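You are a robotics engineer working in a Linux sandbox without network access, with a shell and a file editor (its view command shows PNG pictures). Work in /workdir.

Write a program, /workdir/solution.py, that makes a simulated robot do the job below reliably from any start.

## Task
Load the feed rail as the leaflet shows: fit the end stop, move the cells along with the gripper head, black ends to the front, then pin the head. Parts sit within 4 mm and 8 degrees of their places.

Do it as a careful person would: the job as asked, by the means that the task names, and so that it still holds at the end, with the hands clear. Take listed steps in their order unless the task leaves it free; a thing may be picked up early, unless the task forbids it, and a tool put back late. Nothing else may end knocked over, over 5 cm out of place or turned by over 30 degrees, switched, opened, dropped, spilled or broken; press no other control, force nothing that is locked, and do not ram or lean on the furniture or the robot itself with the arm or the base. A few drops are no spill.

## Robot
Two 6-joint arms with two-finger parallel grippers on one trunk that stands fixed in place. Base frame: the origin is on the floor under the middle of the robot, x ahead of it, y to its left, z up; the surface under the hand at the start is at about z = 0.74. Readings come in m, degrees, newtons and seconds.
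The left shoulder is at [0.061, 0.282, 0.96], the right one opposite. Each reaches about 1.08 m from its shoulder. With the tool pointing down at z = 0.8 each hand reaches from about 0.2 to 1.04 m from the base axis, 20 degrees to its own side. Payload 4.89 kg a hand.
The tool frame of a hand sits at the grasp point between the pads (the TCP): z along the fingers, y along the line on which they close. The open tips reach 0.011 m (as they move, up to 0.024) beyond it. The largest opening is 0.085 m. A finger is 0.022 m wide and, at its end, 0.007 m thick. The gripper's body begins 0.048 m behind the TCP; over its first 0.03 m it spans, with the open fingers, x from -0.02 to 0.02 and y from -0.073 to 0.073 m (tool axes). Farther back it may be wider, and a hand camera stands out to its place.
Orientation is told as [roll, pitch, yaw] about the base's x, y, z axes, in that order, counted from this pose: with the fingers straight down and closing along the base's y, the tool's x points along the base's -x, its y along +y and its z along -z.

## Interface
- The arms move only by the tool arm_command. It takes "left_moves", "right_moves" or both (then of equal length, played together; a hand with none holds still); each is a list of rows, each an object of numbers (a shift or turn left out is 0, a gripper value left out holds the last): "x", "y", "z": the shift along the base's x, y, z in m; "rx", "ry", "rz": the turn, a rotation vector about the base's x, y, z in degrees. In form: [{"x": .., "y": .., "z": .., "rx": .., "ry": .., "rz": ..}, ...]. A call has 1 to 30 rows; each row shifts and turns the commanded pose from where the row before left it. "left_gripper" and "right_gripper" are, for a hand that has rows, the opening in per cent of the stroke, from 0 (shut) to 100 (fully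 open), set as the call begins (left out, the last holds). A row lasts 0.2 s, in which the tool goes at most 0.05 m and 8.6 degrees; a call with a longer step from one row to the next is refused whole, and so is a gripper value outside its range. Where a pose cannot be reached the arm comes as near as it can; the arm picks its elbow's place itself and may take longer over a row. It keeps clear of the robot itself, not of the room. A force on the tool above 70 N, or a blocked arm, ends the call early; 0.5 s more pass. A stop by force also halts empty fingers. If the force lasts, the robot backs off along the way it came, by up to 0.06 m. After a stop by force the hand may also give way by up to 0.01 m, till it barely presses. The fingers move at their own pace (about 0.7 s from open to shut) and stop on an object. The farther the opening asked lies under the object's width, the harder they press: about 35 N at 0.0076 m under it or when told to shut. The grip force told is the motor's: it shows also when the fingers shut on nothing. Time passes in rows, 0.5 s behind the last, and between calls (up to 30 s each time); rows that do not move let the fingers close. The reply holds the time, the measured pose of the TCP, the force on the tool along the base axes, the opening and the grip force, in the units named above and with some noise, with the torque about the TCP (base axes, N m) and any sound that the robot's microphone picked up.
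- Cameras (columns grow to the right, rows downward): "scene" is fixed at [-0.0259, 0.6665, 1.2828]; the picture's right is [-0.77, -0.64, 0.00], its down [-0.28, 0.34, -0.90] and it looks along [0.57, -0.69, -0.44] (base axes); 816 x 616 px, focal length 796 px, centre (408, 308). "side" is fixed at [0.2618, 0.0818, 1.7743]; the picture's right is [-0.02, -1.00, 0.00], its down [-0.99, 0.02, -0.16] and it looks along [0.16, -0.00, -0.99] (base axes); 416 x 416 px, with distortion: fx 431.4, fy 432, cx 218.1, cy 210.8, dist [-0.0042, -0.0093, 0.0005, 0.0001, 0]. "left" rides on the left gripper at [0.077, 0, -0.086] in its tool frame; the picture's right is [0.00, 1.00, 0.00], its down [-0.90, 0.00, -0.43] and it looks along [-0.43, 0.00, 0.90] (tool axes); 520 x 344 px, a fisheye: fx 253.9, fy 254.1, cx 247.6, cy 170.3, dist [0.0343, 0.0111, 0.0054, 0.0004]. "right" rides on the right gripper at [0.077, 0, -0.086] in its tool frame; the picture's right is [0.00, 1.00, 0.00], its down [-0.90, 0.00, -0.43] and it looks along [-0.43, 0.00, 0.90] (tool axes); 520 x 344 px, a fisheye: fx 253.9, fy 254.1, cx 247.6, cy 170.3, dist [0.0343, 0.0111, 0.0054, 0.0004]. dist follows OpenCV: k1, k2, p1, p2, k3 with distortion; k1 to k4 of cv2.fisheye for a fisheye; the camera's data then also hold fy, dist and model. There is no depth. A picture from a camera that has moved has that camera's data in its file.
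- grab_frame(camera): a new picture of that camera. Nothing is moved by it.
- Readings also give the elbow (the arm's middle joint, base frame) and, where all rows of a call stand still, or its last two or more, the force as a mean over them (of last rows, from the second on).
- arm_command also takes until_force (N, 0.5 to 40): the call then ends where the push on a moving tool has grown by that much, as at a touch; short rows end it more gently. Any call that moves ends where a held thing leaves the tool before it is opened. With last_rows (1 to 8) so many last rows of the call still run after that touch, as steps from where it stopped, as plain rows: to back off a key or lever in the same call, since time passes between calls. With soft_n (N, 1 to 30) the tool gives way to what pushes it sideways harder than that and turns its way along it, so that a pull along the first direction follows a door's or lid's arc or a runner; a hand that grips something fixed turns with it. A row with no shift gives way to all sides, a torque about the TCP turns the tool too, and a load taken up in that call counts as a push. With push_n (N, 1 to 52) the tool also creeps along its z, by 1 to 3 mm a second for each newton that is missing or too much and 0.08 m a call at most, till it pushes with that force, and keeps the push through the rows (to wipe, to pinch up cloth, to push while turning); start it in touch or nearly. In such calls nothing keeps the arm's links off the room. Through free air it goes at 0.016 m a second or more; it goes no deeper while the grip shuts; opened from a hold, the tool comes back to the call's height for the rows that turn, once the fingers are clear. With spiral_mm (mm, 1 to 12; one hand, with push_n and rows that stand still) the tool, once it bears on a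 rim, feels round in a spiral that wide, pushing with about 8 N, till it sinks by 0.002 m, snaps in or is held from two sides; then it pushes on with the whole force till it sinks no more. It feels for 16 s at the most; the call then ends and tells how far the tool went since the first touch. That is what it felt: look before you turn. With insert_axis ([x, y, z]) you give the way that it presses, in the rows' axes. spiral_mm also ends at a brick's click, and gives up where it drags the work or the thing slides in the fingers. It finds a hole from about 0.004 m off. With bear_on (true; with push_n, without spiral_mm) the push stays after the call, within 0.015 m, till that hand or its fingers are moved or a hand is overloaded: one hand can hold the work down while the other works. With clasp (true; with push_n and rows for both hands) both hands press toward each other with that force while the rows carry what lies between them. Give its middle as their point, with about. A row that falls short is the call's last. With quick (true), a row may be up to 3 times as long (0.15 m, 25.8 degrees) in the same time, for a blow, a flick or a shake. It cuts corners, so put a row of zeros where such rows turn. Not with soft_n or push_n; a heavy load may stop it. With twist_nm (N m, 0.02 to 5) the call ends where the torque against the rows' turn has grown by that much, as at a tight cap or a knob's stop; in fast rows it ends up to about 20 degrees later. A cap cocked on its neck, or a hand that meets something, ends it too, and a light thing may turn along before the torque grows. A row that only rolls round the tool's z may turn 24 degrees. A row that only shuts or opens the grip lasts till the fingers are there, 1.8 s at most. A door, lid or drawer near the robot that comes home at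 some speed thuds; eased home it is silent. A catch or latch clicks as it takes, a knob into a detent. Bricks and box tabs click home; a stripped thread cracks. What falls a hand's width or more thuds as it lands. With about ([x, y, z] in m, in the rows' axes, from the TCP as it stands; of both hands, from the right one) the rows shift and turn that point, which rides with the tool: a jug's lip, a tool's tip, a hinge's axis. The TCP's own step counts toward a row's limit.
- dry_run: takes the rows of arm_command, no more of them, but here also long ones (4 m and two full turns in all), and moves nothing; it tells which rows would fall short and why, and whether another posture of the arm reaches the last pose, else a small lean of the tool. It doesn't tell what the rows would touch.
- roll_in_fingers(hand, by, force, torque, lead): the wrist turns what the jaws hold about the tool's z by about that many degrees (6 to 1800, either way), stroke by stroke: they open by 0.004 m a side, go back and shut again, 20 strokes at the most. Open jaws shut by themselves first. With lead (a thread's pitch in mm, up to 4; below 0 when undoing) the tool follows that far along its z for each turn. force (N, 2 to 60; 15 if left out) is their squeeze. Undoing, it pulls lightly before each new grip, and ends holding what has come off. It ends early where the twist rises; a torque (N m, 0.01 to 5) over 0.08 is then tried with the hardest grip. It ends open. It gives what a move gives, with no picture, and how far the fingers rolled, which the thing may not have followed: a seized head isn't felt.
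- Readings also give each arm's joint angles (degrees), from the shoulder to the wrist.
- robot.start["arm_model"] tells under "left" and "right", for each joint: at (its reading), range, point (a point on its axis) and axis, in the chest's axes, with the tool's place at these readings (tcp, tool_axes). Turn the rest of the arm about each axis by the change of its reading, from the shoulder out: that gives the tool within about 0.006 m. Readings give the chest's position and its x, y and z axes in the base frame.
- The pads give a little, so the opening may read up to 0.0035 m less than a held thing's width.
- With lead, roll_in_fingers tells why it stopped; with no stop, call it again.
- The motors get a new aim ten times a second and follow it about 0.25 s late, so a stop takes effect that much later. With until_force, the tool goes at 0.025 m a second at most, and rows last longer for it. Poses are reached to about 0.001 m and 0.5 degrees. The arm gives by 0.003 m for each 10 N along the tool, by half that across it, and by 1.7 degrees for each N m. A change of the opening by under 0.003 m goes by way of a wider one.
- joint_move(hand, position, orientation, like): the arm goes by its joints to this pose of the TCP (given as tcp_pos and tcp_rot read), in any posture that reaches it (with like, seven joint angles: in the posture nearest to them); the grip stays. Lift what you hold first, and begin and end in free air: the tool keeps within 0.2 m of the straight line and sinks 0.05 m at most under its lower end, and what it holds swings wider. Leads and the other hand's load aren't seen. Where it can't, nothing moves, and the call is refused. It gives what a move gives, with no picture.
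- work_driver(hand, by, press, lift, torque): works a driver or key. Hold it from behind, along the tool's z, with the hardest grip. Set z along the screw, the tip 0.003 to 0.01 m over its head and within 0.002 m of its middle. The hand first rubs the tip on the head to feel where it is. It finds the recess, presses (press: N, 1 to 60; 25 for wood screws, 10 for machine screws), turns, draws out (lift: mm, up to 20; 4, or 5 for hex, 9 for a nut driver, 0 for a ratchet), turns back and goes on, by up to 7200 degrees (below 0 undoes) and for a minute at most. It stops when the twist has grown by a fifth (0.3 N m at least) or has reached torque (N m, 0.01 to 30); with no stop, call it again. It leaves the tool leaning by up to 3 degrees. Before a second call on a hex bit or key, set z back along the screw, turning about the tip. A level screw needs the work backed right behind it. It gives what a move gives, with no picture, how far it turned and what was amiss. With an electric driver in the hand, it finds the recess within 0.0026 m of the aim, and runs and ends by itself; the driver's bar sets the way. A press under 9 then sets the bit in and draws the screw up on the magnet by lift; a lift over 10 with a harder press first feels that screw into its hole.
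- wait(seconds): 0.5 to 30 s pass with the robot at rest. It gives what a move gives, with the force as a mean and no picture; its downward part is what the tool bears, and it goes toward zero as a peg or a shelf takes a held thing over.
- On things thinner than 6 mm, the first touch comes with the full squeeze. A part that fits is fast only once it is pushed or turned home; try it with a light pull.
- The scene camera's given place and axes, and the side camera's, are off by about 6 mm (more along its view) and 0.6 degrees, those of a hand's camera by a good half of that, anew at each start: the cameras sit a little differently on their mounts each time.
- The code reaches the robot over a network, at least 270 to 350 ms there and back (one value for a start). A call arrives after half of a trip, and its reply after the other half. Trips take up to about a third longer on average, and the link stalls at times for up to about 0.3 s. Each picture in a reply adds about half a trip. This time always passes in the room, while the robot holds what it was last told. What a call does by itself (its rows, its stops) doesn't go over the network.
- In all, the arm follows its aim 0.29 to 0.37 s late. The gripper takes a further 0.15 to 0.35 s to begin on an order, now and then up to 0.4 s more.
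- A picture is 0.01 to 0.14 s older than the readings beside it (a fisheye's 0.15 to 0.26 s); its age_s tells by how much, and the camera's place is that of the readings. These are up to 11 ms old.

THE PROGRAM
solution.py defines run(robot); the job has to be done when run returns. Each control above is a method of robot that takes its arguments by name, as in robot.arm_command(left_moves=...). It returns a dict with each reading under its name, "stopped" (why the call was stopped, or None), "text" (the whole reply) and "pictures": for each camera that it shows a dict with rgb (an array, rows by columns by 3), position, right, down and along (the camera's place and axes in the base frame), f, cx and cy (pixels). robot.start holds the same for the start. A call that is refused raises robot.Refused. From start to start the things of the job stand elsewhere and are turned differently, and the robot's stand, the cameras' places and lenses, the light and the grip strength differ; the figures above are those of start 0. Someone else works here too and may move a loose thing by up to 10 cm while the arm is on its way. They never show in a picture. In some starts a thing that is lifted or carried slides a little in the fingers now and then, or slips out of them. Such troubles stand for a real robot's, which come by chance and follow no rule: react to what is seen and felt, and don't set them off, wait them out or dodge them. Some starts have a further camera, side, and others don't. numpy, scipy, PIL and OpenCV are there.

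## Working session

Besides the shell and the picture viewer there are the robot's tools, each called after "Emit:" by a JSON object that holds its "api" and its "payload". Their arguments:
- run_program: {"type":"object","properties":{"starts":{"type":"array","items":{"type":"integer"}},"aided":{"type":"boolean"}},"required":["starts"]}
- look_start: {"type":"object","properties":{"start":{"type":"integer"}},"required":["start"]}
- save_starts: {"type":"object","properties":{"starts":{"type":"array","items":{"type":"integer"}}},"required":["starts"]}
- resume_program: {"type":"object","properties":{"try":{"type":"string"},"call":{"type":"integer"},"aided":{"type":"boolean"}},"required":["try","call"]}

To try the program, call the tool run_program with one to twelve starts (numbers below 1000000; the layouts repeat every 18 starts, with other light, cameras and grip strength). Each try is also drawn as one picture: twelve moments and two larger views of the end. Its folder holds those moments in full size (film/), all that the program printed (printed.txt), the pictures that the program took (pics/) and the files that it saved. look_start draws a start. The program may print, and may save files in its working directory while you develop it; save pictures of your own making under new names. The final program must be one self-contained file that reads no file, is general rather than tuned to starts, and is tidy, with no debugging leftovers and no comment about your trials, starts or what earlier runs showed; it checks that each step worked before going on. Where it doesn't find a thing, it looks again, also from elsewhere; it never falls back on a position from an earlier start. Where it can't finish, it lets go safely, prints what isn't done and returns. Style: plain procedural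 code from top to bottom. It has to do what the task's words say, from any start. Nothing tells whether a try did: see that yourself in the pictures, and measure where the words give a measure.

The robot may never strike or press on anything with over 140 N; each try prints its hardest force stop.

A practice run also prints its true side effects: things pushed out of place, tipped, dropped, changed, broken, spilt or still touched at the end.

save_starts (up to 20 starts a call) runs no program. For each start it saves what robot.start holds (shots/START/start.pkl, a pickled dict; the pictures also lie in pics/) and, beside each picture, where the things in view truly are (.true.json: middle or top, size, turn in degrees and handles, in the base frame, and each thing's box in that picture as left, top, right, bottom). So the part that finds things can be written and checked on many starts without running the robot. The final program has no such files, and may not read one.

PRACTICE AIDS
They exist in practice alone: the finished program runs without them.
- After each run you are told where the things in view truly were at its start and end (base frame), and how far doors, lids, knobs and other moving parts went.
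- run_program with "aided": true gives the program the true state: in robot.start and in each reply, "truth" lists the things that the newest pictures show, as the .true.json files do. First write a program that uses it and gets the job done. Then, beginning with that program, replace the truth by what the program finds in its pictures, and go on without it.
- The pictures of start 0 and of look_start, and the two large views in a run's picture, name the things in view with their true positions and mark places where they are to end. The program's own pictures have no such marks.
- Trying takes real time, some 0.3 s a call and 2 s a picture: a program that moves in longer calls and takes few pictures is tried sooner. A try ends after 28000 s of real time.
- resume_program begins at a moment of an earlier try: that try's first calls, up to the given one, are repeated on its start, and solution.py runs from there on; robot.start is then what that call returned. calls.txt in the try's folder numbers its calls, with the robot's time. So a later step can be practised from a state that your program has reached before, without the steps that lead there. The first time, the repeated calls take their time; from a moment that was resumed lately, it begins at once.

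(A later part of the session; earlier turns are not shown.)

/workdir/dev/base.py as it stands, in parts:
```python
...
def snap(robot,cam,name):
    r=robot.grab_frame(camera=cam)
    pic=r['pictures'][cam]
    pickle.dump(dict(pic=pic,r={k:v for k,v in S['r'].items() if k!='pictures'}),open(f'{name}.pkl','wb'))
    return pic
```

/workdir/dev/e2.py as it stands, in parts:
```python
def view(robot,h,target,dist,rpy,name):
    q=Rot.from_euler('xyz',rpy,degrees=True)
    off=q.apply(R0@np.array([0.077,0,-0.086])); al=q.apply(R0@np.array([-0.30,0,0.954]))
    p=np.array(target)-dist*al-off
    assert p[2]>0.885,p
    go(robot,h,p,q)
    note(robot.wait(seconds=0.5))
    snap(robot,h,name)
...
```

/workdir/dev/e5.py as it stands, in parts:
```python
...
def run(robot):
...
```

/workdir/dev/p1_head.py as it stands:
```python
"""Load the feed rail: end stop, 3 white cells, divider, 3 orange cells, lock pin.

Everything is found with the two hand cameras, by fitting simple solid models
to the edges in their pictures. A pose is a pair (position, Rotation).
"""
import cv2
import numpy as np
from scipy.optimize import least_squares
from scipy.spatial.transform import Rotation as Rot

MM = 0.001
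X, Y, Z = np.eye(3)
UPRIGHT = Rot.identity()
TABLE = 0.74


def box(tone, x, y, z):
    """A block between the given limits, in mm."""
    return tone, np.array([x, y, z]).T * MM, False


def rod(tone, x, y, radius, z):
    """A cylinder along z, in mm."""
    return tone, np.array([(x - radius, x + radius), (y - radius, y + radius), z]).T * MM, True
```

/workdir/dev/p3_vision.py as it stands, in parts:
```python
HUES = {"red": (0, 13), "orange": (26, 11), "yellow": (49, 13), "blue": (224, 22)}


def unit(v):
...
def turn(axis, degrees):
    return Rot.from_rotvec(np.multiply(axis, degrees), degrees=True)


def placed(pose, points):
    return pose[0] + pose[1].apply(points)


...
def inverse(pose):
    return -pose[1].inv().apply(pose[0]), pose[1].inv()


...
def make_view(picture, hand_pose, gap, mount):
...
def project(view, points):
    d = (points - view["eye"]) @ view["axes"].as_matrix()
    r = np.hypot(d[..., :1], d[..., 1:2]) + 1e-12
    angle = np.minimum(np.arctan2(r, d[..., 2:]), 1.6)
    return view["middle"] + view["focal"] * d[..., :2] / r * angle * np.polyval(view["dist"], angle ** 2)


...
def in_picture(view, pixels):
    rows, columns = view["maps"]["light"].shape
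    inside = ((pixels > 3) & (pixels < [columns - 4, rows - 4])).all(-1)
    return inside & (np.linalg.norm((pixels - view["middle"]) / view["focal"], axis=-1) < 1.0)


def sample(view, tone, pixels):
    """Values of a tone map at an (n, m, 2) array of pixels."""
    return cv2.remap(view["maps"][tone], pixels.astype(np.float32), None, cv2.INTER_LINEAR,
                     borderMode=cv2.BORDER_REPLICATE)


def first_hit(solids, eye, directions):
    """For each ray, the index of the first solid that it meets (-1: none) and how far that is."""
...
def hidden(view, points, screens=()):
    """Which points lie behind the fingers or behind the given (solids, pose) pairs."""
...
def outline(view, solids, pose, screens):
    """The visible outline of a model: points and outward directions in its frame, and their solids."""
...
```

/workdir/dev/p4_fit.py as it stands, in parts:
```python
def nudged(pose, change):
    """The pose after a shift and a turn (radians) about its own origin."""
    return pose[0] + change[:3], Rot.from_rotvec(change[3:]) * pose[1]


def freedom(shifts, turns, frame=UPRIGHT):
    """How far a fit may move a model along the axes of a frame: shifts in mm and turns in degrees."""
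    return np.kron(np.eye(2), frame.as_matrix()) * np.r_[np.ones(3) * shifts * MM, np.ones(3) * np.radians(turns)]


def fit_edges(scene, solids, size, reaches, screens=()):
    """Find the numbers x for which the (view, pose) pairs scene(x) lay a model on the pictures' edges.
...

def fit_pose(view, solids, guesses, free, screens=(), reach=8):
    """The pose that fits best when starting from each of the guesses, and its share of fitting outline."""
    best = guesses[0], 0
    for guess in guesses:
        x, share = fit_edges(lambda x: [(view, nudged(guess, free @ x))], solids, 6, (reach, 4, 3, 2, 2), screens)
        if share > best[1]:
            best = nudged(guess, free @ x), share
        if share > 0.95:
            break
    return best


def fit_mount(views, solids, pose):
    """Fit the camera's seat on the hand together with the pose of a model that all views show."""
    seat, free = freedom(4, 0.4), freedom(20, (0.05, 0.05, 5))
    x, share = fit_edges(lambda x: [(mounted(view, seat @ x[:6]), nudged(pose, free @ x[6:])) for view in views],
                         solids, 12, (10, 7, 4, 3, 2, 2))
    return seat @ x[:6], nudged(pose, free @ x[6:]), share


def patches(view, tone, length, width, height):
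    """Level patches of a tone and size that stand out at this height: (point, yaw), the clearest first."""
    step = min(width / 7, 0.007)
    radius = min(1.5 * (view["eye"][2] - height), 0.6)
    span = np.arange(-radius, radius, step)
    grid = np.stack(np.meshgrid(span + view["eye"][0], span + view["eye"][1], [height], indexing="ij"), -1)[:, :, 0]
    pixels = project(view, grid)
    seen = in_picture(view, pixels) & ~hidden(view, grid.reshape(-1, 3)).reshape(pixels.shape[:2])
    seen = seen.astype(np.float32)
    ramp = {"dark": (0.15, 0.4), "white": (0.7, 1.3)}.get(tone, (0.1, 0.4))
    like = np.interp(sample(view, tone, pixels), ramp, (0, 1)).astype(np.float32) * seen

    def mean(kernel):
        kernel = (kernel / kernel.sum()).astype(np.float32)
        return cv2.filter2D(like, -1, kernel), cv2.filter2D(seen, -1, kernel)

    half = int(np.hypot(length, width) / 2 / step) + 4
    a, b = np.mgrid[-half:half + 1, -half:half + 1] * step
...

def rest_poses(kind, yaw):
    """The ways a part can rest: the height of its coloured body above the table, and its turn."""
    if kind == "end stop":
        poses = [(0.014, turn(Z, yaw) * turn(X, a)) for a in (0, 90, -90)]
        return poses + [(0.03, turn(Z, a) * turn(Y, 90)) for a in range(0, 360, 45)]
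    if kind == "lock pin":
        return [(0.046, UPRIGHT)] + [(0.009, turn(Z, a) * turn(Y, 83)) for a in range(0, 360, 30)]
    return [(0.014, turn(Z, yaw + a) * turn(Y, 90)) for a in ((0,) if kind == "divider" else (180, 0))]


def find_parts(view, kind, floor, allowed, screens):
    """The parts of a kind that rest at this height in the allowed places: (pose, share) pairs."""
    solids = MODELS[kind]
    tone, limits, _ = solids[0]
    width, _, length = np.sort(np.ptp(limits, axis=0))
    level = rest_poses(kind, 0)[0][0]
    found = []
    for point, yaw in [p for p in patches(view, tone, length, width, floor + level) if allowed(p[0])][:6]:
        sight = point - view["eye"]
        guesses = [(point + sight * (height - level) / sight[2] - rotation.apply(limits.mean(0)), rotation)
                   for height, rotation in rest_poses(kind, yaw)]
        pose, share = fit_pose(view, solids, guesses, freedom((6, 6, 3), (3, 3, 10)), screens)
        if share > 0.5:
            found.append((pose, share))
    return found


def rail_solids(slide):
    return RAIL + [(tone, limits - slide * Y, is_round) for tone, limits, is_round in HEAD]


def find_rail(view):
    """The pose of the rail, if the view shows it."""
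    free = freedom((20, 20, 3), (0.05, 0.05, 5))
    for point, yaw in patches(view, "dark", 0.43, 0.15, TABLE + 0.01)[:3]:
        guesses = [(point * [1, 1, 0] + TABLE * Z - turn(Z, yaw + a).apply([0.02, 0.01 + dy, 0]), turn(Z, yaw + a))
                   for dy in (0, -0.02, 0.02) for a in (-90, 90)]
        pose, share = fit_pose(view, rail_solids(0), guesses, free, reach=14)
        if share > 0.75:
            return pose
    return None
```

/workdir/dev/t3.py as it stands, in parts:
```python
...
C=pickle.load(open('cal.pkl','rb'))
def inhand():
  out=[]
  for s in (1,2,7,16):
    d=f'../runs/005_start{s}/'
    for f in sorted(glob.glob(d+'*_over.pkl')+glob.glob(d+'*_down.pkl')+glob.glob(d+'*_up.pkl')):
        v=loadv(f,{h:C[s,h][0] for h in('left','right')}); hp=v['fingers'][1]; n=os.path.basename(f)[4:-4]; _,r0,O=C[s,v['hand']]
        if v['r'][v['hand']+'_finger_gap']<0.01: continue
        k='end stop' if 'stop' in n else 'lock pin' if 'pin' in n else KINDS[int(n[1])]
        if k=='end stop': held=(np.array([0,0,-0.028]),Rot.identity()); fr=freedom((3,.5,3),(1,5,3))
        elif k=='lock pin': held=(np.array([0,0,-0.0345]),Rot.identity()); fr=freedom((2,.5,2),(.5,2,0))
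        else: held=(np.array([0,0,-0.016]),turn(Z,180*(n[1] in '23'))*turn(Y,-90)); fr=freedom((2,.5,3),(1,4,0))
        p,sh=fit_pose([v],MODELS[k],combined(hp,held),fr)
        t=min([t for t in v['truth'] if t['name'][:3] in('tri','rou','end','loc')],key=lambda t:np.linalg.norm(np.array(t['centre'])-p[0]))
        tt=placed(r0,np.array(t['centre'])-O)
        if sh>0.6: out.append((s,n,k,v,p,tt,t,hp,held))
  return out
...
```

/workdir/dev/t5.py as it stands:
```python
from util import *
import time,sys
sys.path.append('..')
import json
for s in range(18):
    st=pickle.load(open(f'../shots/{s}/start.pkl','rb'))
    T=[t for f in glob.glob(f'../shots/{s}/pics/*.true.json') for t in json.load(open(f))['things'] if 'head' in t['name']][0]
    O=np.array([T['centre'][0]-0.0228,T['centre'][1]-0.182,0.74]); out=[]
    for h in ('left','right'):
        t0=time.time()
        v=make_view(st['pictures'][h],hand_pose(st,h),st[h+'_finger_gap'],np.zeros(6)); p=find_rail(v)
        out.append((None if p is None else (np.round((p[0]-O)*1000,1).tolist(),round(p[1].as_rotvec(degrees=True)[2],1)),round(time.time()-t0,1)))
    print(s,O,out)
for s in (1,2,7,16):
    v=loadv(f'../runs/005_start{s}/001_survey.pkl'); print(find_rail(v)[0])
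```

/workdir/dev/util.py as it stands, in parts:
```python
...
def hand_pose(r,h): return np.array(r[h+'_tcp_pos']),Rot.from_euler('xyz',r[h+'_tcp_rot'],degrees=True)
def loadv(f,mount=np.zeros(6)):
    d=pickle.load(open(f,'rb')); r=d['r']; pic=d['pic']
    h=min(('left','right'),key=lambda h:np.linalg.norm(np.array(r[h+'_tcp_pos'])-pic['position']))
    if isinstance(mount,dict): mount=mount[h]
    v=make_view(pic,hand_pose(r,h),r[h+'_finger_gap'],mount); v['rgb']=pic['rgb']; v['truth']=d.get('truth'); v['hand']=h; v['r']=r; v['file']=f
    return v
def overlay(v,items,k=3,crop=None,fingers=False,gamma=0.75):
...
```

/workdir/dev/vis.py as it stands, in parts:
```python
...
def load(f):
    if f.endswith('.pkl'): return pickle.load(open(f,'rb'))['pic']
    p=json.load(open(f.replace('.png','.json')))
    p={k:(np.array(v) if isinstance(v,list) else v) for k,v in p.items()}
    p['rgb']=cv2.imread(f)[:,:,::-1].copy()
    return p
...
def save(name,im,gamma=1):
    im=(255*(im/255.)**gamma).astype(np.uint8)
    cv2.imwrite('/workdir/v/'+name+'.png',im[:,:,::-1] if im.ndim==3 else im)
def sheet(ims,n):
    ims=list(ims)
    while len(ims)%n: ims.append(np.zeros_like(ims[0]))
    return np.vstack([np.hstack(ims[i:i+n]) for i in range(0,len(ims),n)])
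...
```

```bash
cd /workdir/dev; export OMP_NUM_THREADS=1; cat > t6.py <<'E'
from util import *
import json
ims=[]
def go(v,O):
    P=patches(v, "dark", 0.43, 0.15, TABLE + 0.01)[:5]
    print([(np.round((p-O)*1000).tolist(),round(float(y))) for p,y in P])
    ims.append(np.hstack([v['rgb'],np.repeat((np.interp(v['maps']['dark'],(0.15,0.4),(0,255))).astype(np.uint8)[...,None],3,2)])[::-1,::-1])
for s,h in [(13,'right'),(6,'left')]:
    st=pickle.load(open(f'../shots/{s}/start.pkl','rb'))
    T=[t for f in glob.glob(f'../shots/{s}/pics/*.true.json') for t in json.load(open(f))['things'] if 'head' in t['name']][0]
    O=np.array([T['centre'][0]-0.0228,T['centre'][1]-0.182,0.74])
    v=make_view(st['pictures'][h],hand_pose(st,h),st[h+'_finger_gap'],np.zeros(6)); v['rgb']=st['pictures'][h]['rgb']; go(v,O)
go(loadv('../runs/005_start7/001_survey.pkl'),np.array([0.5822,0,0.74]))
save('a',sheet(ims,1))
E
python t6.py
```

```text
[([225.0, -516.0, 10.0], 0), ([-6.0, -516.0, 10.0], 0), ([351.0, -418.0, 10.0], 90), ([-97.0, -516.0, 10.0], 0), ([22.0, 30.0, 10.0], 90)]
[([38.0, 153.0, 10.0], 176), ([262.0, 41.0, 10.0], 90), ([-53.0, 160.0, 10.0], 176), ([24.0, 13.0, 10.0], 90), ([-60.0, 83.0, 10.0], 0)]
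[([470.0, 93.0, 10.0], 88), ([50.0, -488.0, 10.0], 0), ([365.0, -215.0, 10.0], 173), ([29.0, 142.0, 10.0], 171), ([15.0, 2.0, 10.0], 90)]
```

View /workdir/v/a.png

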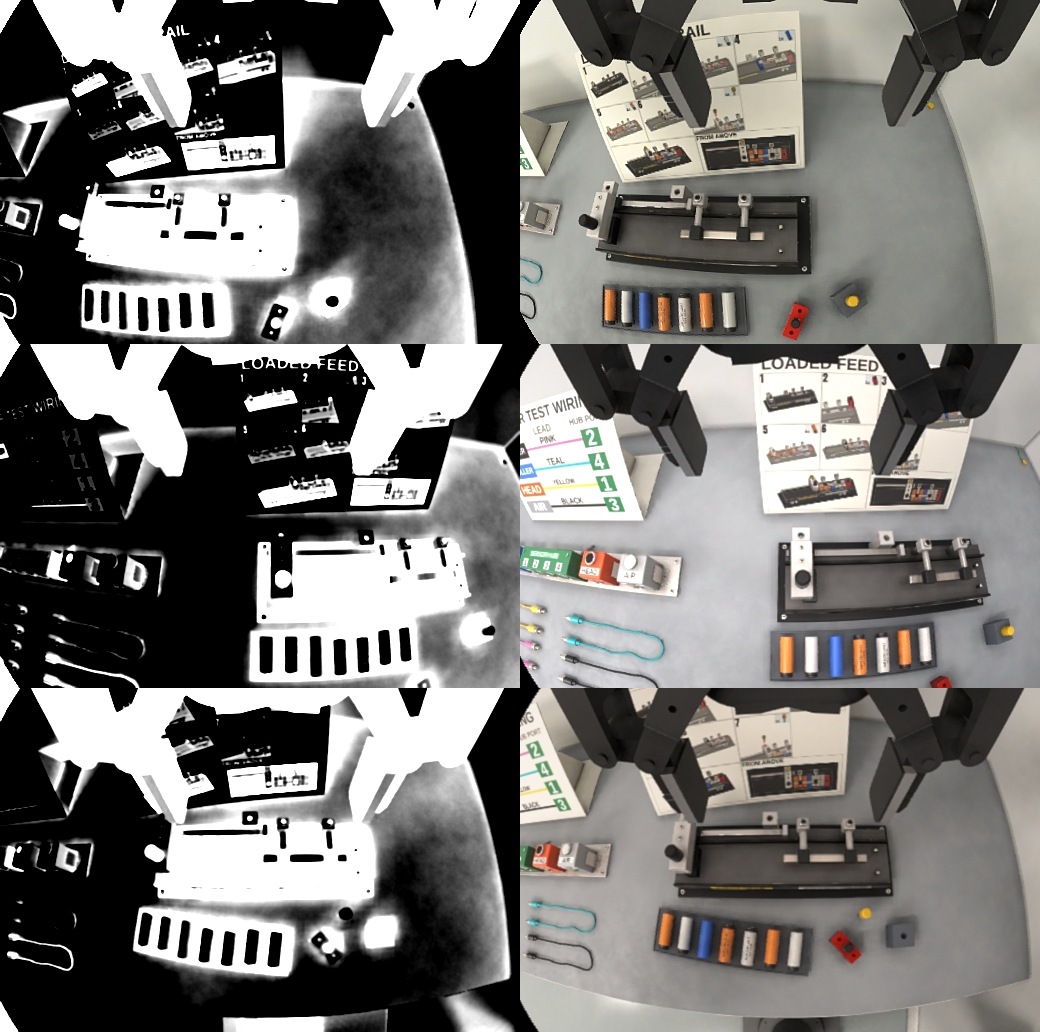

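```bash
cd /workdir/dev; export OMP_NUM_THREADS=1; python - <<'E'
s=open('p4_fit.py').read()
s=s.replace('"dark": (0.15, 0.4)','"dark": (0.4, 0.65)').replace('TABLE + 0.01)[:3]','TABLE + 0.01)[:4]').replace("for dy in (0, -0.02, 0.02) for a in (-90, 90)]","for a in (-90, 90)]").replace("[0.02, 0.01 + dy, 0]","[0.02, 0.01, 0]")
s=s.replace('''def fit_mount(''','''def colours_agree(view, solids, pose):
    """Whether the picture has a part's own colours where the part would be seen."""
    eye = placed(inverse(pose), view["eye"])
    for i, (tone, limits, _) in enumerate(solids[:2]):
        points = np.random.default_rng(0).uniform(*limits, (200, 3))
        points = placed(pose, points[first_hit(solids, eye, points - eye)[0] == i])
        points = points[in_picture(view, project(view, points)) & ~hidden(view, points)]
        if tone in LEAST and (not len(points) or np.median(sample(view, tone, project(view, points)[None])) < LEAST[tone]):
            return False
    return True


def fit_part(view, kind, guesses, free, screens=()):
    """The pose of a part that fits best, in outline and colours, and its share of fitting outline."""
    best = None, 0.55
    for guess in guesses:
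        pose, share = fit_pose(view, MODELS[kind], guess, free, screens)
        if share > best[1] and colours_agree(view, MODELS[kind], pose):
            best = pose, share
        if best[1] > 0.95:
            break
    return best


def fit_mount(''')
a=s.index('def fit_pose('); b=s.index('def colours_agree')
s=s[:a]+'''def fit_pose(view, solids, guess, free, screens=(), reach=8):
    """The pose near a guess at which a model fits the view, and its share of fitting outline."""
    x, share = fit_edges(lambda x: [(view, nudged(guess, free @ x))], solids, 6, (reach, 4, 3, 2, 2), screens)
    return nudged(guess, free @ x), share


'''+s[b:]
s=s.replace('''        pose, share = fit_pose(view, solids, guesses, freedom((6, 6, 3), (3, 3, 10)), screens)
        if share > 0.5:
            found.append((pose, share))
''','''        pose, share = fit_part(view, kind, guesses, freedom((6, 6, 3), (3, 3, 10)), screens)
        if pose:
            found.append((pose, share))
''')
a=s.index('        guesses = [(point * [1, 1, 0]')
s=s[:a]+'''        for rotation in (turn(Z, yaw - 90), turn(Z, yaw + 90)):
            guess = placed((point, rotation), [-0.02, -0.01, -0.01]), rotation
            pose, share = fit_pose(view, rail_solids(0), guess, free, reach=14)
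            if share > 0.75:
                return pose
    return None
'''
open('p4_fit.py','w').write(s)
s=open('p3_vision.py').read()
s=s.replace('"blue": (224, 22)}\n','"blue": (224, 22)}\nLEAST = {"dark": 0.4, "white": 0.6, **dict.fromkeys(HUES, 0.25)}\n')
open('p3_vision.py','w').write(s)
s=open('t3.py').read().replace("fit_pose([v],","fit_pose(v,"); open('t3.py','w').write(s)
E
python t5.py 2>&1 | sed 's/np.float64//g' | awk '{print}' | cut -c1-120; python t8.py 2>&1 | grep hand;  python t7.py 1 7 16 | grep -v "s $" | grep -v "over_r \|c[4613]_lo"
```

```text
0 [0.5322 0.     0.74  ] [(([2.1, -1.1, -3.3], (0.2)), 3.5), (([4.6, 0.0, -0.8], (-0.4)), 3.3)]
1 [0.5822 0.     0.74  ] [(([0.8, 1.4, -1.6], (-0.0)), 3.3), (([2.2, 1.5, -1.4], (0.1)), 3.2)]
2 [0.4822 0.     0.74  ] [(([-0.0, 1.4, 0.7], (0.1)), 3.3), (([3.0, 0.8, -0.4], (0.0)), 3.5)]
3 [0.4822 0.     0.74  ] [(([-4.2, -1.9, 5.4], (0.2)), 3.6), (([1.6, -0.9, 7.6], (-0.0)), 3.4)]
4 [0.5822 0.     0.74  ] [(([-3.7, -1.9, 6.2], (0.3)), 3.3), (([-0.6, -5.8, -3.9], (0.2)), 3.1)]
5 [ 0.5322 -0.05    0.74  ] [(([1.4, 2.0, 6.6], (0.4)), 3.1), (([3.2, -0.7, -6.7], (0.2)), 3.3)]
6 [ 0.5322 -0.05    0.74  ] [(([2.4, 1.5, -2.0], (0.1)), 3.3), (([-1.7, -0.4, -2.2], (0.3)), 3.3)]
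7 [0.5822 0.     0.74  ] [(([5.2, 1.2, 5.4], (0.4)), 3.3), (([1.4, 4.2, -2.7], (0.4)), 3.3)]
8 [0.4822 0.     0.74  ] [(([1.6, 2.7, 6.5], (0.0)), 3.0), (([-0.5, -7.5, 3.1], (0.0)), 3.3)]
9 [0.5322 0.     0.74  ] [(([4.3, 1.2, -1.1], (0.4)), 3.0), (([1.3, -0.3, -1.3], (0.4)), 3.1)]
10 [0.4822 0.     0.74  ] [(([1.8, -2.1, -1.7], (0.3)), 3.3), (([0.9, -4.3, -4.6], (0.3)), 3.3)]
11 [0.5822 0.     0.74  ] [(([0.4, -2.2, 0.5], (0.1)), 3.3), (([-5.8, -2.4, 2.3], (-0.1)), 3.2)]
12 [ 0.5322 -0.1     0.74  ] [(([-2.7, -4.7, 1.1], (0.2)), 3.0), (([-0.5, -2.0, 3.8], (-0.4)), 3.3)]
13 [0.5322 0.     0.74  ] [(([-2.1, -8.2, 4.6], (0.0)), 3.3), (([-1.1, -4.7, 3.2], (0.4)), 3.3)]
14 [0.4822 0.     0.74  ] [(([1.9, -0.1, 0.2], (0.2)), 3.1), (([2.7, 0.1, -1.4], (-0.1)), 3.1)]
15 [ 0.5322 -0.05    0.74  ] [(([-5.9, -4.4, -3.6], (-0.0)), 3.3), (([-4.1, -3.9, 1.9], (0.1)), 3.3)]
16 [0.7822 0.     0.74  ] [(([-3.3, 0.0, 0.3], (-0.1)), 3.3), (([-2.2, 2.9, 2.2], (0.0)), 3.1)]
17 [0.5822 0.     0.74  ] [(([-0.6, -2.6, -1.3], (-0.0)), 3.4), (([-2.0, -3.5, -2.3], (0.1)), 3.2)]
[0.58418693 0.0013923  0.73813432]
[4.85460626e-01 5.15408861e-04 7.39415499e-01]
[0.58444108 0.00450463 0.73639565]
Traceback (most recent call last):
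  File "/workdir/dev/t5.py", line 15, in <module>
    v=loadv(f'../runs/005_start{s}/001_survey.pkl'); print(find_rail(v)[0])
                                                           ~~~~~~~~~~~~^^^
TypeError: 'NoneType' object is not subscriptable
('divider', 'hand', False) 12 [0.58] [0.62]
('end stop', 'hand', False) 8 [0.61 0.92] [0.75 0.96]
('lock pin', 'hand', False) 8 [0.49 0.54] [0.64 0.71]
('orange cell', 'hand', False) 24 [0.61 0.69] [0.72 0.77]
('orange cell', 'hand', True) 12 [0.61 0.44] [0.69 0.67]
('white cell', 'hand', False) 23 [0.59 0.68] [0.83 0.76]
('white cell', 'hand', True) 12 [0.69 0.51] [0.8  0.66]
1 stop_lo end stop 0.6s 0.99 [1, 0, 0] 0
1 over_l white cell 3.6s 0.94 [9, -2, -1] 1 | 0.92 [10, -1, 0] 1 | 0.89 [-8, 1, 0] -1
1 over_l orange cell 3.4s 0.89 [-8, 1, 0] -1 | 0.92 [9, -2, -1] 1 | 0.91 [10, 0, 0] 1
1 over_l divider 3.7s 0.92 [1, 1, -2] 92
1 over_l lock pin 0.7s 0.81 [0, -4, -4] 3
1 c0_lo white cell 1.3s 0.84 [1, 0, -2] -1 | 0.72 [5, 2, -4] 1
1 c2_lo white cell 1.2s 0.63 [3, 7, -6] -1 | 0.85 [5, 0, -3] 1
1 c5_lo white cell 1.1s 0.89 [1, 0, -2] -1
1 over_r2 lock pin 0.7s 0.90 [0, 0, -3] 1
1 pin_lo lock pin 0.5s 0.82 [-1, 0, 3] 0
7 stop_lo end stop 0.6s 0.99 [0, 0, 0] 0
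7 over_l white cell 4.1s 0.95 [0, 2, -4] -1 | 0.91 [-1, 0, -2] -1 | 0.90 [-9, 1, -2] -1 | 0.67 [226, -7, -4] -1
7 over_l orange cell 3.4s 0.90 [9, -1, -3] 1 | 0.92 [-9, 1, -2] -1 | 0.97 [0, 2, -3] -1
7 over_l divider 3.8s 0.92 [0, 1, -3] 89
7 over_l lock pin 0.7s 0.92 [-1, 1, 2] 2
7 c0_lo white cell 1.3s 0.93 [0, 1, -1] -1 | 0.60 [5, 13, 0] -1 | 0.73 [-11, -1, 4] -1
7 c2_lo white cell 1.2s 0.86 [1, 2, -2] -1 | 0.82 [2, 0, -2] 1
7 c5_lo white cell 0.9s 0.95 [1, 1, -2] -1
7 over_r2 lock pin 0.7s 0.78 [0, 2, 4] 5
7 pin_lo lock pin 0.6s 0.92 [-2, -1, 4] 2
16 stop_lo end stop 0.6s 0.98 [0, 0, 0] 0
16 over_l end stop 3.3s 0.63 [-13, -23, -3] 89 | 0.63 [-11, 17, 20] 100
16 over_l white cell 3.6s 0.90 [0, 0, -3] -1 | 0.94 [9, -4, -2] 1 | 0.89 [-8, 2, 0] -1
16 over_l orange cell 3.2s 0.89 [-8, 1, -1] -1 | 0.92 [9, -3, 0] 1 | 0.90 [10, -2, 0] 1
16 over_l divider 3.6s 0.95 [0, 1, -1] 90
16 over_l lock pin 1.2s 0.80 [19, -57, -21] 83 | 0.79 [33, -47, -27] 86
16 c0_lo white cell 1.3s 0.65 [8, 12, -1] -1 | 0.68 [11, 5, -12] 1 | 0.88 [0, 0, -1] -1
16 c2_lo white cell 1.2s 0.62 [3, 5, -5] -1 | 0.89 [5, -1, -3] 1
16 c5_lo white cell 1.3s 0.88 [1, 0, -2] -1
16 over_r2 end stop 2.8s 0.80 [0, 0, 1] 87
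16 over_r2 lock pin 0.7s 0.81 [1, 0, -2] 0
16 pin_lo lock pin 0.6s 0.84 [-2, 1, 4] 2
```

```bash
cd /workdir/dev; export OMP_NUM_THREADS=1; python - <<'E'
s=open('p4_fit.py').read()
s=s.replace('''    seen = in_picture(view, pixels) & ~hidden(view, grid.reshape(-1, 3)).reshape(pixels.shape[:2])
    seen = seen.astype(np.float32)
''','''    covered = hidden(view, grid[::4, ::4].reshape(-1, 3), screens).reshape(len(span[::4]), -1)
    seen = (in_picture(view, pixels) & ~covered.repeat(4, 0).repeat(4, 1)[:len(span), :len(span)]).astype(np.float32)
''')
s=s.replace("def patches(view, tone, length, width, height):","def patches(view, tone, length, width, height, screens=()):").replace("floor + level) if allowed","floor + level, screens) if allowed")
s=s.replace('''        kernel = (kernel / kernel.sum()).astype(np.float32)
        return cv2.filter2D(like, -1, kernel), cv2.filter2D(seen, -1, kernel)
''','''        kernel = (kernel / kernel.sum()).astype(np.float32)
        return cv2.filter2D(like, -1, kernel), cv2.filter2D(seen, -1, kernel)
''')
open('p4_fit.py','w').write(s)
s=open('p3_vision.py').read().replace('"white": 0.6','"white": 0.5'); open('p3_vision.py','w').write(s)
E
cat > t9.py <<'E'
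from t3 import *
import cProfile,pstats
v=loadv('../runs/005_start16/017_over_l.pkl',C[16,'left'][0]); r0=C[16,'left'][1]
cProfile.run("F=find_parts(v,'orange cell',TABLE,lambda p:True,[(rail_solids(0),r0)])",'p.out'); pstats.Stats('p.out').sort_stats('tottime').print_stats(6)
items=[(MODELS[k],p,[]) for k in ('lock pin','end stop') for p,s in find_parts(v,k,TABLE,lambda p:p[0]<0.9,[(rail_solids(0),r0)])]
save('a',overlay(v,items,2.5))
E
python t9.py | tail -12
```

```text
   Ordered by: internal time
   List reduced from 313 to 6 due to restriction <6>

   ncalls  tottime  percall  cumtime  percall filename:lineno(function)
       96    2.916    0.030    2.916    0.030 {filter2D}
     9215    0.098    0.000    0.098    0.000 {method 'reduce' of 'numpy.ufunc' objects}
     1257    0.059    0.000    0.089    0.000 /workdir/dev/p3_vision.py:73(project)
       86    0.057    0.001    0.057    0.001 {method 'argmax' of 'numpy.ndarray' objects}
      178    0.044    0.000    0.075    0.000 /workdir/dev/p3_vision.py:100(first_hit)
     1168    0.027    0.000    0.027    0.000 /workdir/dev/p4_fit.py:3(nudged)
```

View /workdir/v/a.png

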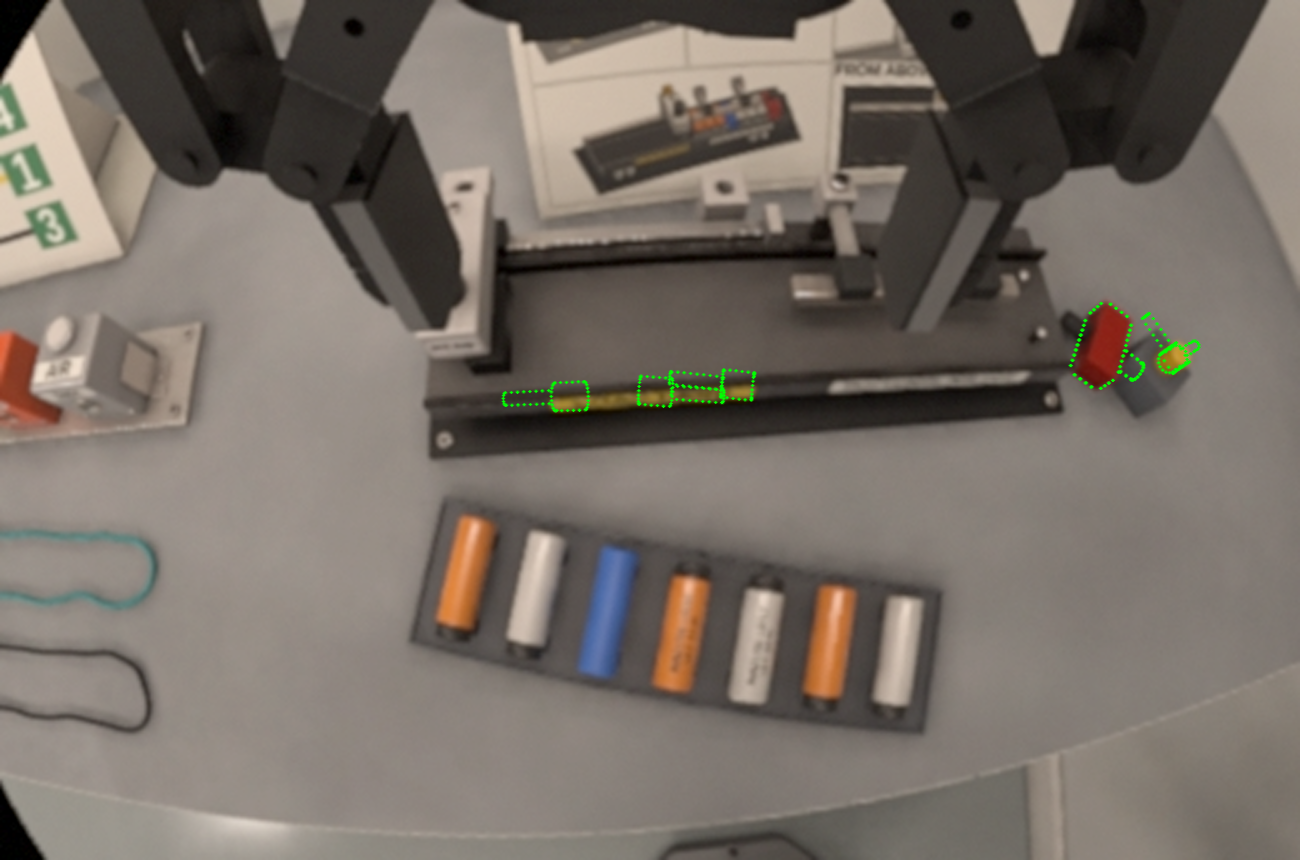

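```bash
cd /workdir/dev; export OMP_NUM_THREADS=1; python - <<'E'
s=open('p4_fit.py').read()
a=s.index('def patches('); b=s.index('def rest_poses')
s=s[:a]+'''def patches(view, tone, length, width, height, screens=()):
    """Level patches of a tone and size that stand out at this height: (point, yaw), the clearest first."""
    step = min(width / 7, 0.007)
    a, b = np.mgrid[-128:128, -128:128] * step
    grid = np.dstack([view["eye"][0] + a, view["eye"][1] + b, np.full(a.shape, height)])
    pixels = project(view, grid)
    covered = hidden(view, grid[::2, ::2].reshape(-1, 3), screens).reshape(128, 128).repeat(2, 0).repeat(2, 1)
    seen = in_picture(view, pixels) & ~covered
    ramp = {"dark": (0.4, 0.65), "white": (0.7, 1.3)}.get(tone, (0.1, 0.4))
    spectra = fft.rfft2(np.float32([np.interp(sample(view, tone, pixels), ramp, (0, 1)) * seen, seen]))

    def mean(mask):
        like, cover = fft.irfft2(spectra * fft.rfft2(fft.ifftshift(np.float32(mask / mask.sum()))))
        return like / (cover + 0.01), cover

    yaws = np.arange(0, 180, 150 * step / length if length > 1.5 * width else 180)
    scores = []
    for yaw in np.radians(yaws):
        along, across = np.abs(a * np.cos(yaw) + b * np.sin(yaw)), np.abs(b * np.cos(yaw) - a * np.sin(yaw))
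        beyond = np.maximum(along - length / 2, across - width / 2) / step
        inner, inner_seen = mean((beyond > -3) & (beyond < 0))
        rim, rim_seen = mean((beyond > 0.5) & (beyond < 3))
        scores.append((inner - rim) * (inner_seen > 0.7) * (rim_seen > 0.4))
    score, which = np.max(scores, 0), np.argmax(scores, 0)
    peaks = np.argwhere((score == cv2.dilate(score, np.ones((11, 11)))) & (score > 0.15))
    return [(grid[i, j], yaws[which[i, j]]) for i, j in sorted(peaks, key=lambda k: -score[tuple(k)])]


'''+s[b:]
open('p4_fit.py','w').write(s)
E
sed -i 's/^from scipy.optimize/from scipy import fft\nfrom scipy.optimize/' p1_head.py; python t9.py | tail -9; python t5.py 2>&1 | grep -c None;  python t7.py 2 | head -20
```

```text
   ncalls  tottime  percall  cumtime  percall filename:lineno(function)
     1257    0.061    0.000    0.096    0.000 /workdir/dev/p3_vision.py:73(project)
      178    0.060    0.000    0.100    0.001 /workdir/dev/p3_vision.py:100(first_hit)
     9212    0.045    0.000    0.045    0.000 {method 'reduce' of 'numpy.ufunc' objects}
       48    0.036    0.001    0.036    0.001 {built-in method scipy.fft._pocketfft.pypocketfft.c2r}
     1168    0.033    0.000    0.033    0.000 /workdir/dev/p4_fit.py:3(nudged)
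        1    0.027    0.027    0.149    0.149 /workdir/dev/p4_fit.py:67(patches)


1
2 over_r end stop 0.2s 0.98 [0, 0, -2] 0
2 over_r white cell 0.7s 0.93 [0, 2, -3] -1 | 0.62 [0, 4, -1] 1
2 over_r orange cell 0.3s 0.90 [0, 2, -2] -1 | 0.86 [2, 1, 0] 1
2 over_r divider 0.2s 0.67 [0, 2, 0] 90
2 over_r lock pin 0.6s 0.83 [1, 1, 4] 6
2 stop_lo end stop 0.2s 0.99 [0, 0, -1] 0
2 over_l end stop 1.1s 
2 over_l white cell 0.6s 0.95 [0, 1, -3] -1 | 0.91 [-9, 0, -1] -1 | 0.88 [9, -1, -2] 1
2 over_l orange cell 0.3s 0.91 [-9, -1, 1] -1 | 0.91 [0, -1, -1] -1 | 0.96 [-1, 2, -3] -1
2 over_l divider 0.2s 0.94 [0, 1, -2] 89
2 over_l lock pin 0.8s 0.92 [-1, 4, 4] 2
2 c0_lo white cell 0.7s 0.73 [8, 8, -10] 1 | 0.58 [4, 16, -2] -1 | 0.92 [1, 0, -2] -1
2 c2_lo white cell 0.6s 0.58 [3, 9, -8] -1 | 0.87 [4, 0, -3] 1 | 0.82 [46, 2, 7] -0
2 c5_lo white cell 0.6s 0.89 [1, 1, -2] -1
2 c4_lo divider 0.3s 0.97 [1, 0, 0] 89
2 c1_lo orange cell 0.5s 0.92 [1, 1, -2] -1 | 0.88 [2, 1, -1] 1 | 0.78 [1, 4, -3] -1
2 c3_lo orange cell 0.3s 0.83 [4, 0, -2] 1 | 0.84 [1, 2, -2] -1
2 c6_lo orange cell 0.2s 0.92 [1, 0, -2] -1
2 over_r2 end stop 0.2s 0.98 [1, -1, -2] 0
2 over_r2 white cell 0.6s 
```

```bash
cd /workdir; cat dev/e5.py | tail -40; cut -c1-220 runs/006_start7/printed.txt | head -70
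```

```text
import numpy as np
def run(robot):
    r=robot.start
    for h in ('right',):
        aim=np.array(r[h+'_tcp_pos'])
        def mv(d,n,rest=0,w=(0,0,0),waits=2,**kw):
            nonlocal aim
            d=np.array(d,float); aim=aim+d
            r=robot.arm_command(**{h+'_moves':[dict(zip(['x','y','z','rx','ry','rz'],map(float,np.r_[d,w]/n)))]*n+[{}]*rest},**kw)
            out=[np.round((np.array(r[h+'_tcp_pos'])-aim)*1000,1).tolist()]
            for i in range(waits):
                r=robot.wait(seconds=0.5); out.append(np.round((np.array(r[h+'_tcp_pos'])-aim)*1000,1).tolist())
            print(np.round(d*1000,1).tolist(),n,rest,kw,'|',*out,r[h+'_tcp_rot'])
        mv([-0.1,0,-0.15],5,waits=3)
        mv([0,0,0],2,waits=1); mv([0,0,0],2,waits=1); mv([0,0,0],1,waits=1)
        mv([0,0.1,0],3); mv([0,-0.1,0],10); mv([0.1,0,0],3); mv([-0.1,0,0],10)
        for d in (0.0005,0.0005,0.0005,-0.0005,-0.0005,-0.0005,0.001,0.001,-0.001,-0.001): mv([d,0,0],1,waits=1)
        for d in (0.0005,0.0005,0.0005,-0.0005,-0.0005,-0.0005): mv([0,d,0],1,waits=1)
        for k in range(3):
            mv([0,0,-0.02],4,waits=1); mv([0,0,0.02],4,waits=1)
        for k in range(2):
            mv([0,0,-0.02],10,waits=1,until_force=5); mv([0,0,0.02],1,waits=1)
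        mv([0,0,0],8,w=(0,0,60)); mv([0,0,0],8,w=(0,0,-60))
        mv([0.1,0.2,0.1],8); mv([-0.1,-0.2,-0.1],8)
[-100.0, 0.0, -150.0] 5 0 {} | [0.6, -1.4, -0.4] [0.7, -1.3, -0.4] [0.7, -1.3, -0.4] [0.7, -1.3, -0.4] [0.1, 0.0, 0.0]
[0.0, 0.0, 0.0] 2 0 {} | [0.7, -1.3, -0.4] [0.7, -1.3, -0.4] [0.1, 0.0, 0.0]
[0.0, 0.0, 0.0] 2 0 {} | [0.7, -1.3, -0.4] [0.7, -1.3, -0.4] [0.1, 0.0, 0.0]
[0.0, 0.0, 0.0] 1 0 {} | [0.7, -1.3, -0.4] [0.7, -1.3, -0.4] [0.1, 0.0, 0.0]
[0.0, 100.0, 0.0] 3 0 {} | [0.5, 0.5, 1.8] [0.1, 0.5, 1.9] [0.1, 0.5, 1.9] [0.1, 0.0, 0.0]
[0.0, -100.0, 0.0] 10 0 {} | [-0.5, -1.0, 0.4] [-0.5, -0.9, 0.4] [-0.5, -0.9, 0.5] [0.1, 0.0, 0.0]
[100.0, 0.0, 0.0] 3 0 {} | [-1.8, 0.4, 0.0] [-1.9, 0.4, 0.1] [-1.9, 0.4, 0.1] [0.1, 0.0, 0.0]
[-100.0, 0.0, 0.0] 10 0 {} | [-0.2, -0.1, 0.4] [-0.0, 0.0, 0.4] [-0.0, 0.0, 0.4] [0.1, 0.0, 0.0]
[0.5, 0.0, 0.0] 1 0 {} | [-0.5, 0.0, 0.4] [-0.5, 0.0, 0.4] [0.1, 0.0, 0.0]
[0.5, 0.0, 0.0] 1 0 {} | [-1.0, 0.0, 0.4] [-1.0, 0.0, 0.4] [0.1, 0.0, 0.0]
[0.5, 0.0, 0.0] 1 0 {} | [0.1, -0.4, 0.3] [0.1, -0.4, 0.3] [0.1, 0.0, 0.0]
[-0.5, 0.0, 0.0] 1 0 {} | [-0.8, -0.1, 0.3] [-0.5, -0.2, 0.3] [0.1, 0.0, 0.0]
[-0.5, 0.0, 0.0] 1 0 {} | [-0.0, -0.2, 0.3] [-0.0, -0.2, 0.3] [0.1, 0.0, 0.0]
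[-0.5, 0.0, 0.0] 1 0 {} | [-0.2, -0.6, 0.4] [-0.2, -0.6, 0.4] [0.1, 0.0, 0.0]
[1.0, 0.0, 0.0] 1 0 {} | [-0.4, -0.3, 0.5] [-0.4, -0.3, 0.5] [0.1, 0.0, 0.0]
[1.0, 0.0, 0.0] 1 0 {} | [-0.5, 0.4, 0.3] [-0.6, 0.4, 0.3] [0.1, 0.0, 0.0]
[-1.0, 0.0, 0.0] 1 0 {} | [-0.4, -0.1, 0.4] [-0.5, -0.1, 0.4] [0.1, 0.0, 0.0]
[-1.0, 0.0, 0.0] 1 0 {} | [-0.3, -0.7, 0.3] [-0.3, -0.7, 0.3] [0.1, 0.0, 0.0]
[0.0, 0.5, 0.0] 1 0 {} | [-1.0, -0.3, 0.3] [-1.0, -0.3, 0.3] [0.1, 0.0, 0.0]
[0.0, 0.5, 0.0] 1 0 {} | [-1.0, -0.8, 0.3] [-1.0, -0.8, 0.3] [0.1, 0.0, 0.0]
[0.0, 0.5, 0.0] 1 0 {} | [-0.4, 0.1, 0.4] [-0.4, 0.0, 0.4] [0.1, 0.0, 0.0]
[0.0, -0.5, 0.0] 1 0 {} | [-0.5, 0.5, 0.4] [-0.4, 0.5, 0.4] [0.1, 0.0, 0.0]
[0.0, -0.5, 0.0] 1 0 {} | [-0.0, 0.1, 0.3] [-0.0, 0.1, 0.3] [0.1, 0.0, 0.0]
[0.0, -0.5, 0.0] 1 0 {} | [-1.0, 0.1, 0.3] [-1.0, 0.2, 0.3] [0.1, 0.0, 0.0]
[0.0, 0.0, -20.0] 4 0 {} | [0.2, 0.5, 0.2] [0.2, 0.4, 0.3] [0.1, 0.0, 0.0]
[0.0, 0.0, 20.0] 4 0 {} | [-0.8, 0.3, -0.8] [-0.7, 0.3, -0.8] [0.1, 0.0, 0.0]
[0.0, 0.0, -20.0] 4 0 {} | [-0.9, 0.0, -0.2] [-1.0, 0.0, -0.1] [0.1, 0.0, 0.0]
[0.0, 0.0, 20.0] 4 0 {} | [-0.8, -0.9, 0.1] [-0.6, -0.9, 0.1] [0.1, 0.0, 0.0]
[0.0, 0.0, -20.0] 4 0 {} | [-0.3, -0.7, -0.2] [-0.3, -0.7, -0.1] [0.1, 0.0, 0.0]
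[0.0, 0.0, 20.0] 4 0 {} | [-0.5, 0.2, -0.1] [-0.3, 0.2, -0.1] [0.1, 0.0, 0.0]
[0.0, 0.0, -20.0] 10 0 {'until_force': 5} | [1.0, 0.0, -1.4] [1.0, 0.0, -1.2] [0.1, 0.0, 0.0]
[0.0, 0.0, 20.0] 1 0 {} | [0.4, -0.1, -1.1] [0.9, -0.1, -0.4] [0.1, 0.0, 0.0]
[0.0, 0.0, -20.0] 10 0 {'until_force': 5} | [-0.4, 0.1, -0.1] [-0.5, 0.1, -0.1] [0.1, 0.0, 0.0]
[0.0, 0.0, 20.0] 1 0 {} | [-0.6, 0.2, -0.5] [-0.4, 0.2, -0.4] [0.1, 0.0, 0.0]
[0.0, 0.0, 0.0] 8 0 {} | [0.2, -0.5, -0.3] [0.2, -0.5, -0.3] [0.2, -0.5, -0.3] [0.1, 0.0, 59.9]
[0.0, 0.0, 0.0] 8 0 {} | [-0.3, -0.2, 0.4] [-0.3, -0.2, 0.3] [-0.3, -0.2, 0.4] [0.1, 0.0, -0.1]
[100.0, 200.0, 100.0] 8 0 {} | [0.3, 1.2, 0.2] [0.4, 0.9, 0.3] [0.4, 0.9, 0.3] [0.1, 0.0, -0.1]
[-100.0, -200.0, -100.0] 8 0 {} | [-1.6, 0.0, -0.2] [-1.4, 0.4, -0.2] [-1.4, 0.4, -0.1] [0.1, 0.0, -0.1]
```

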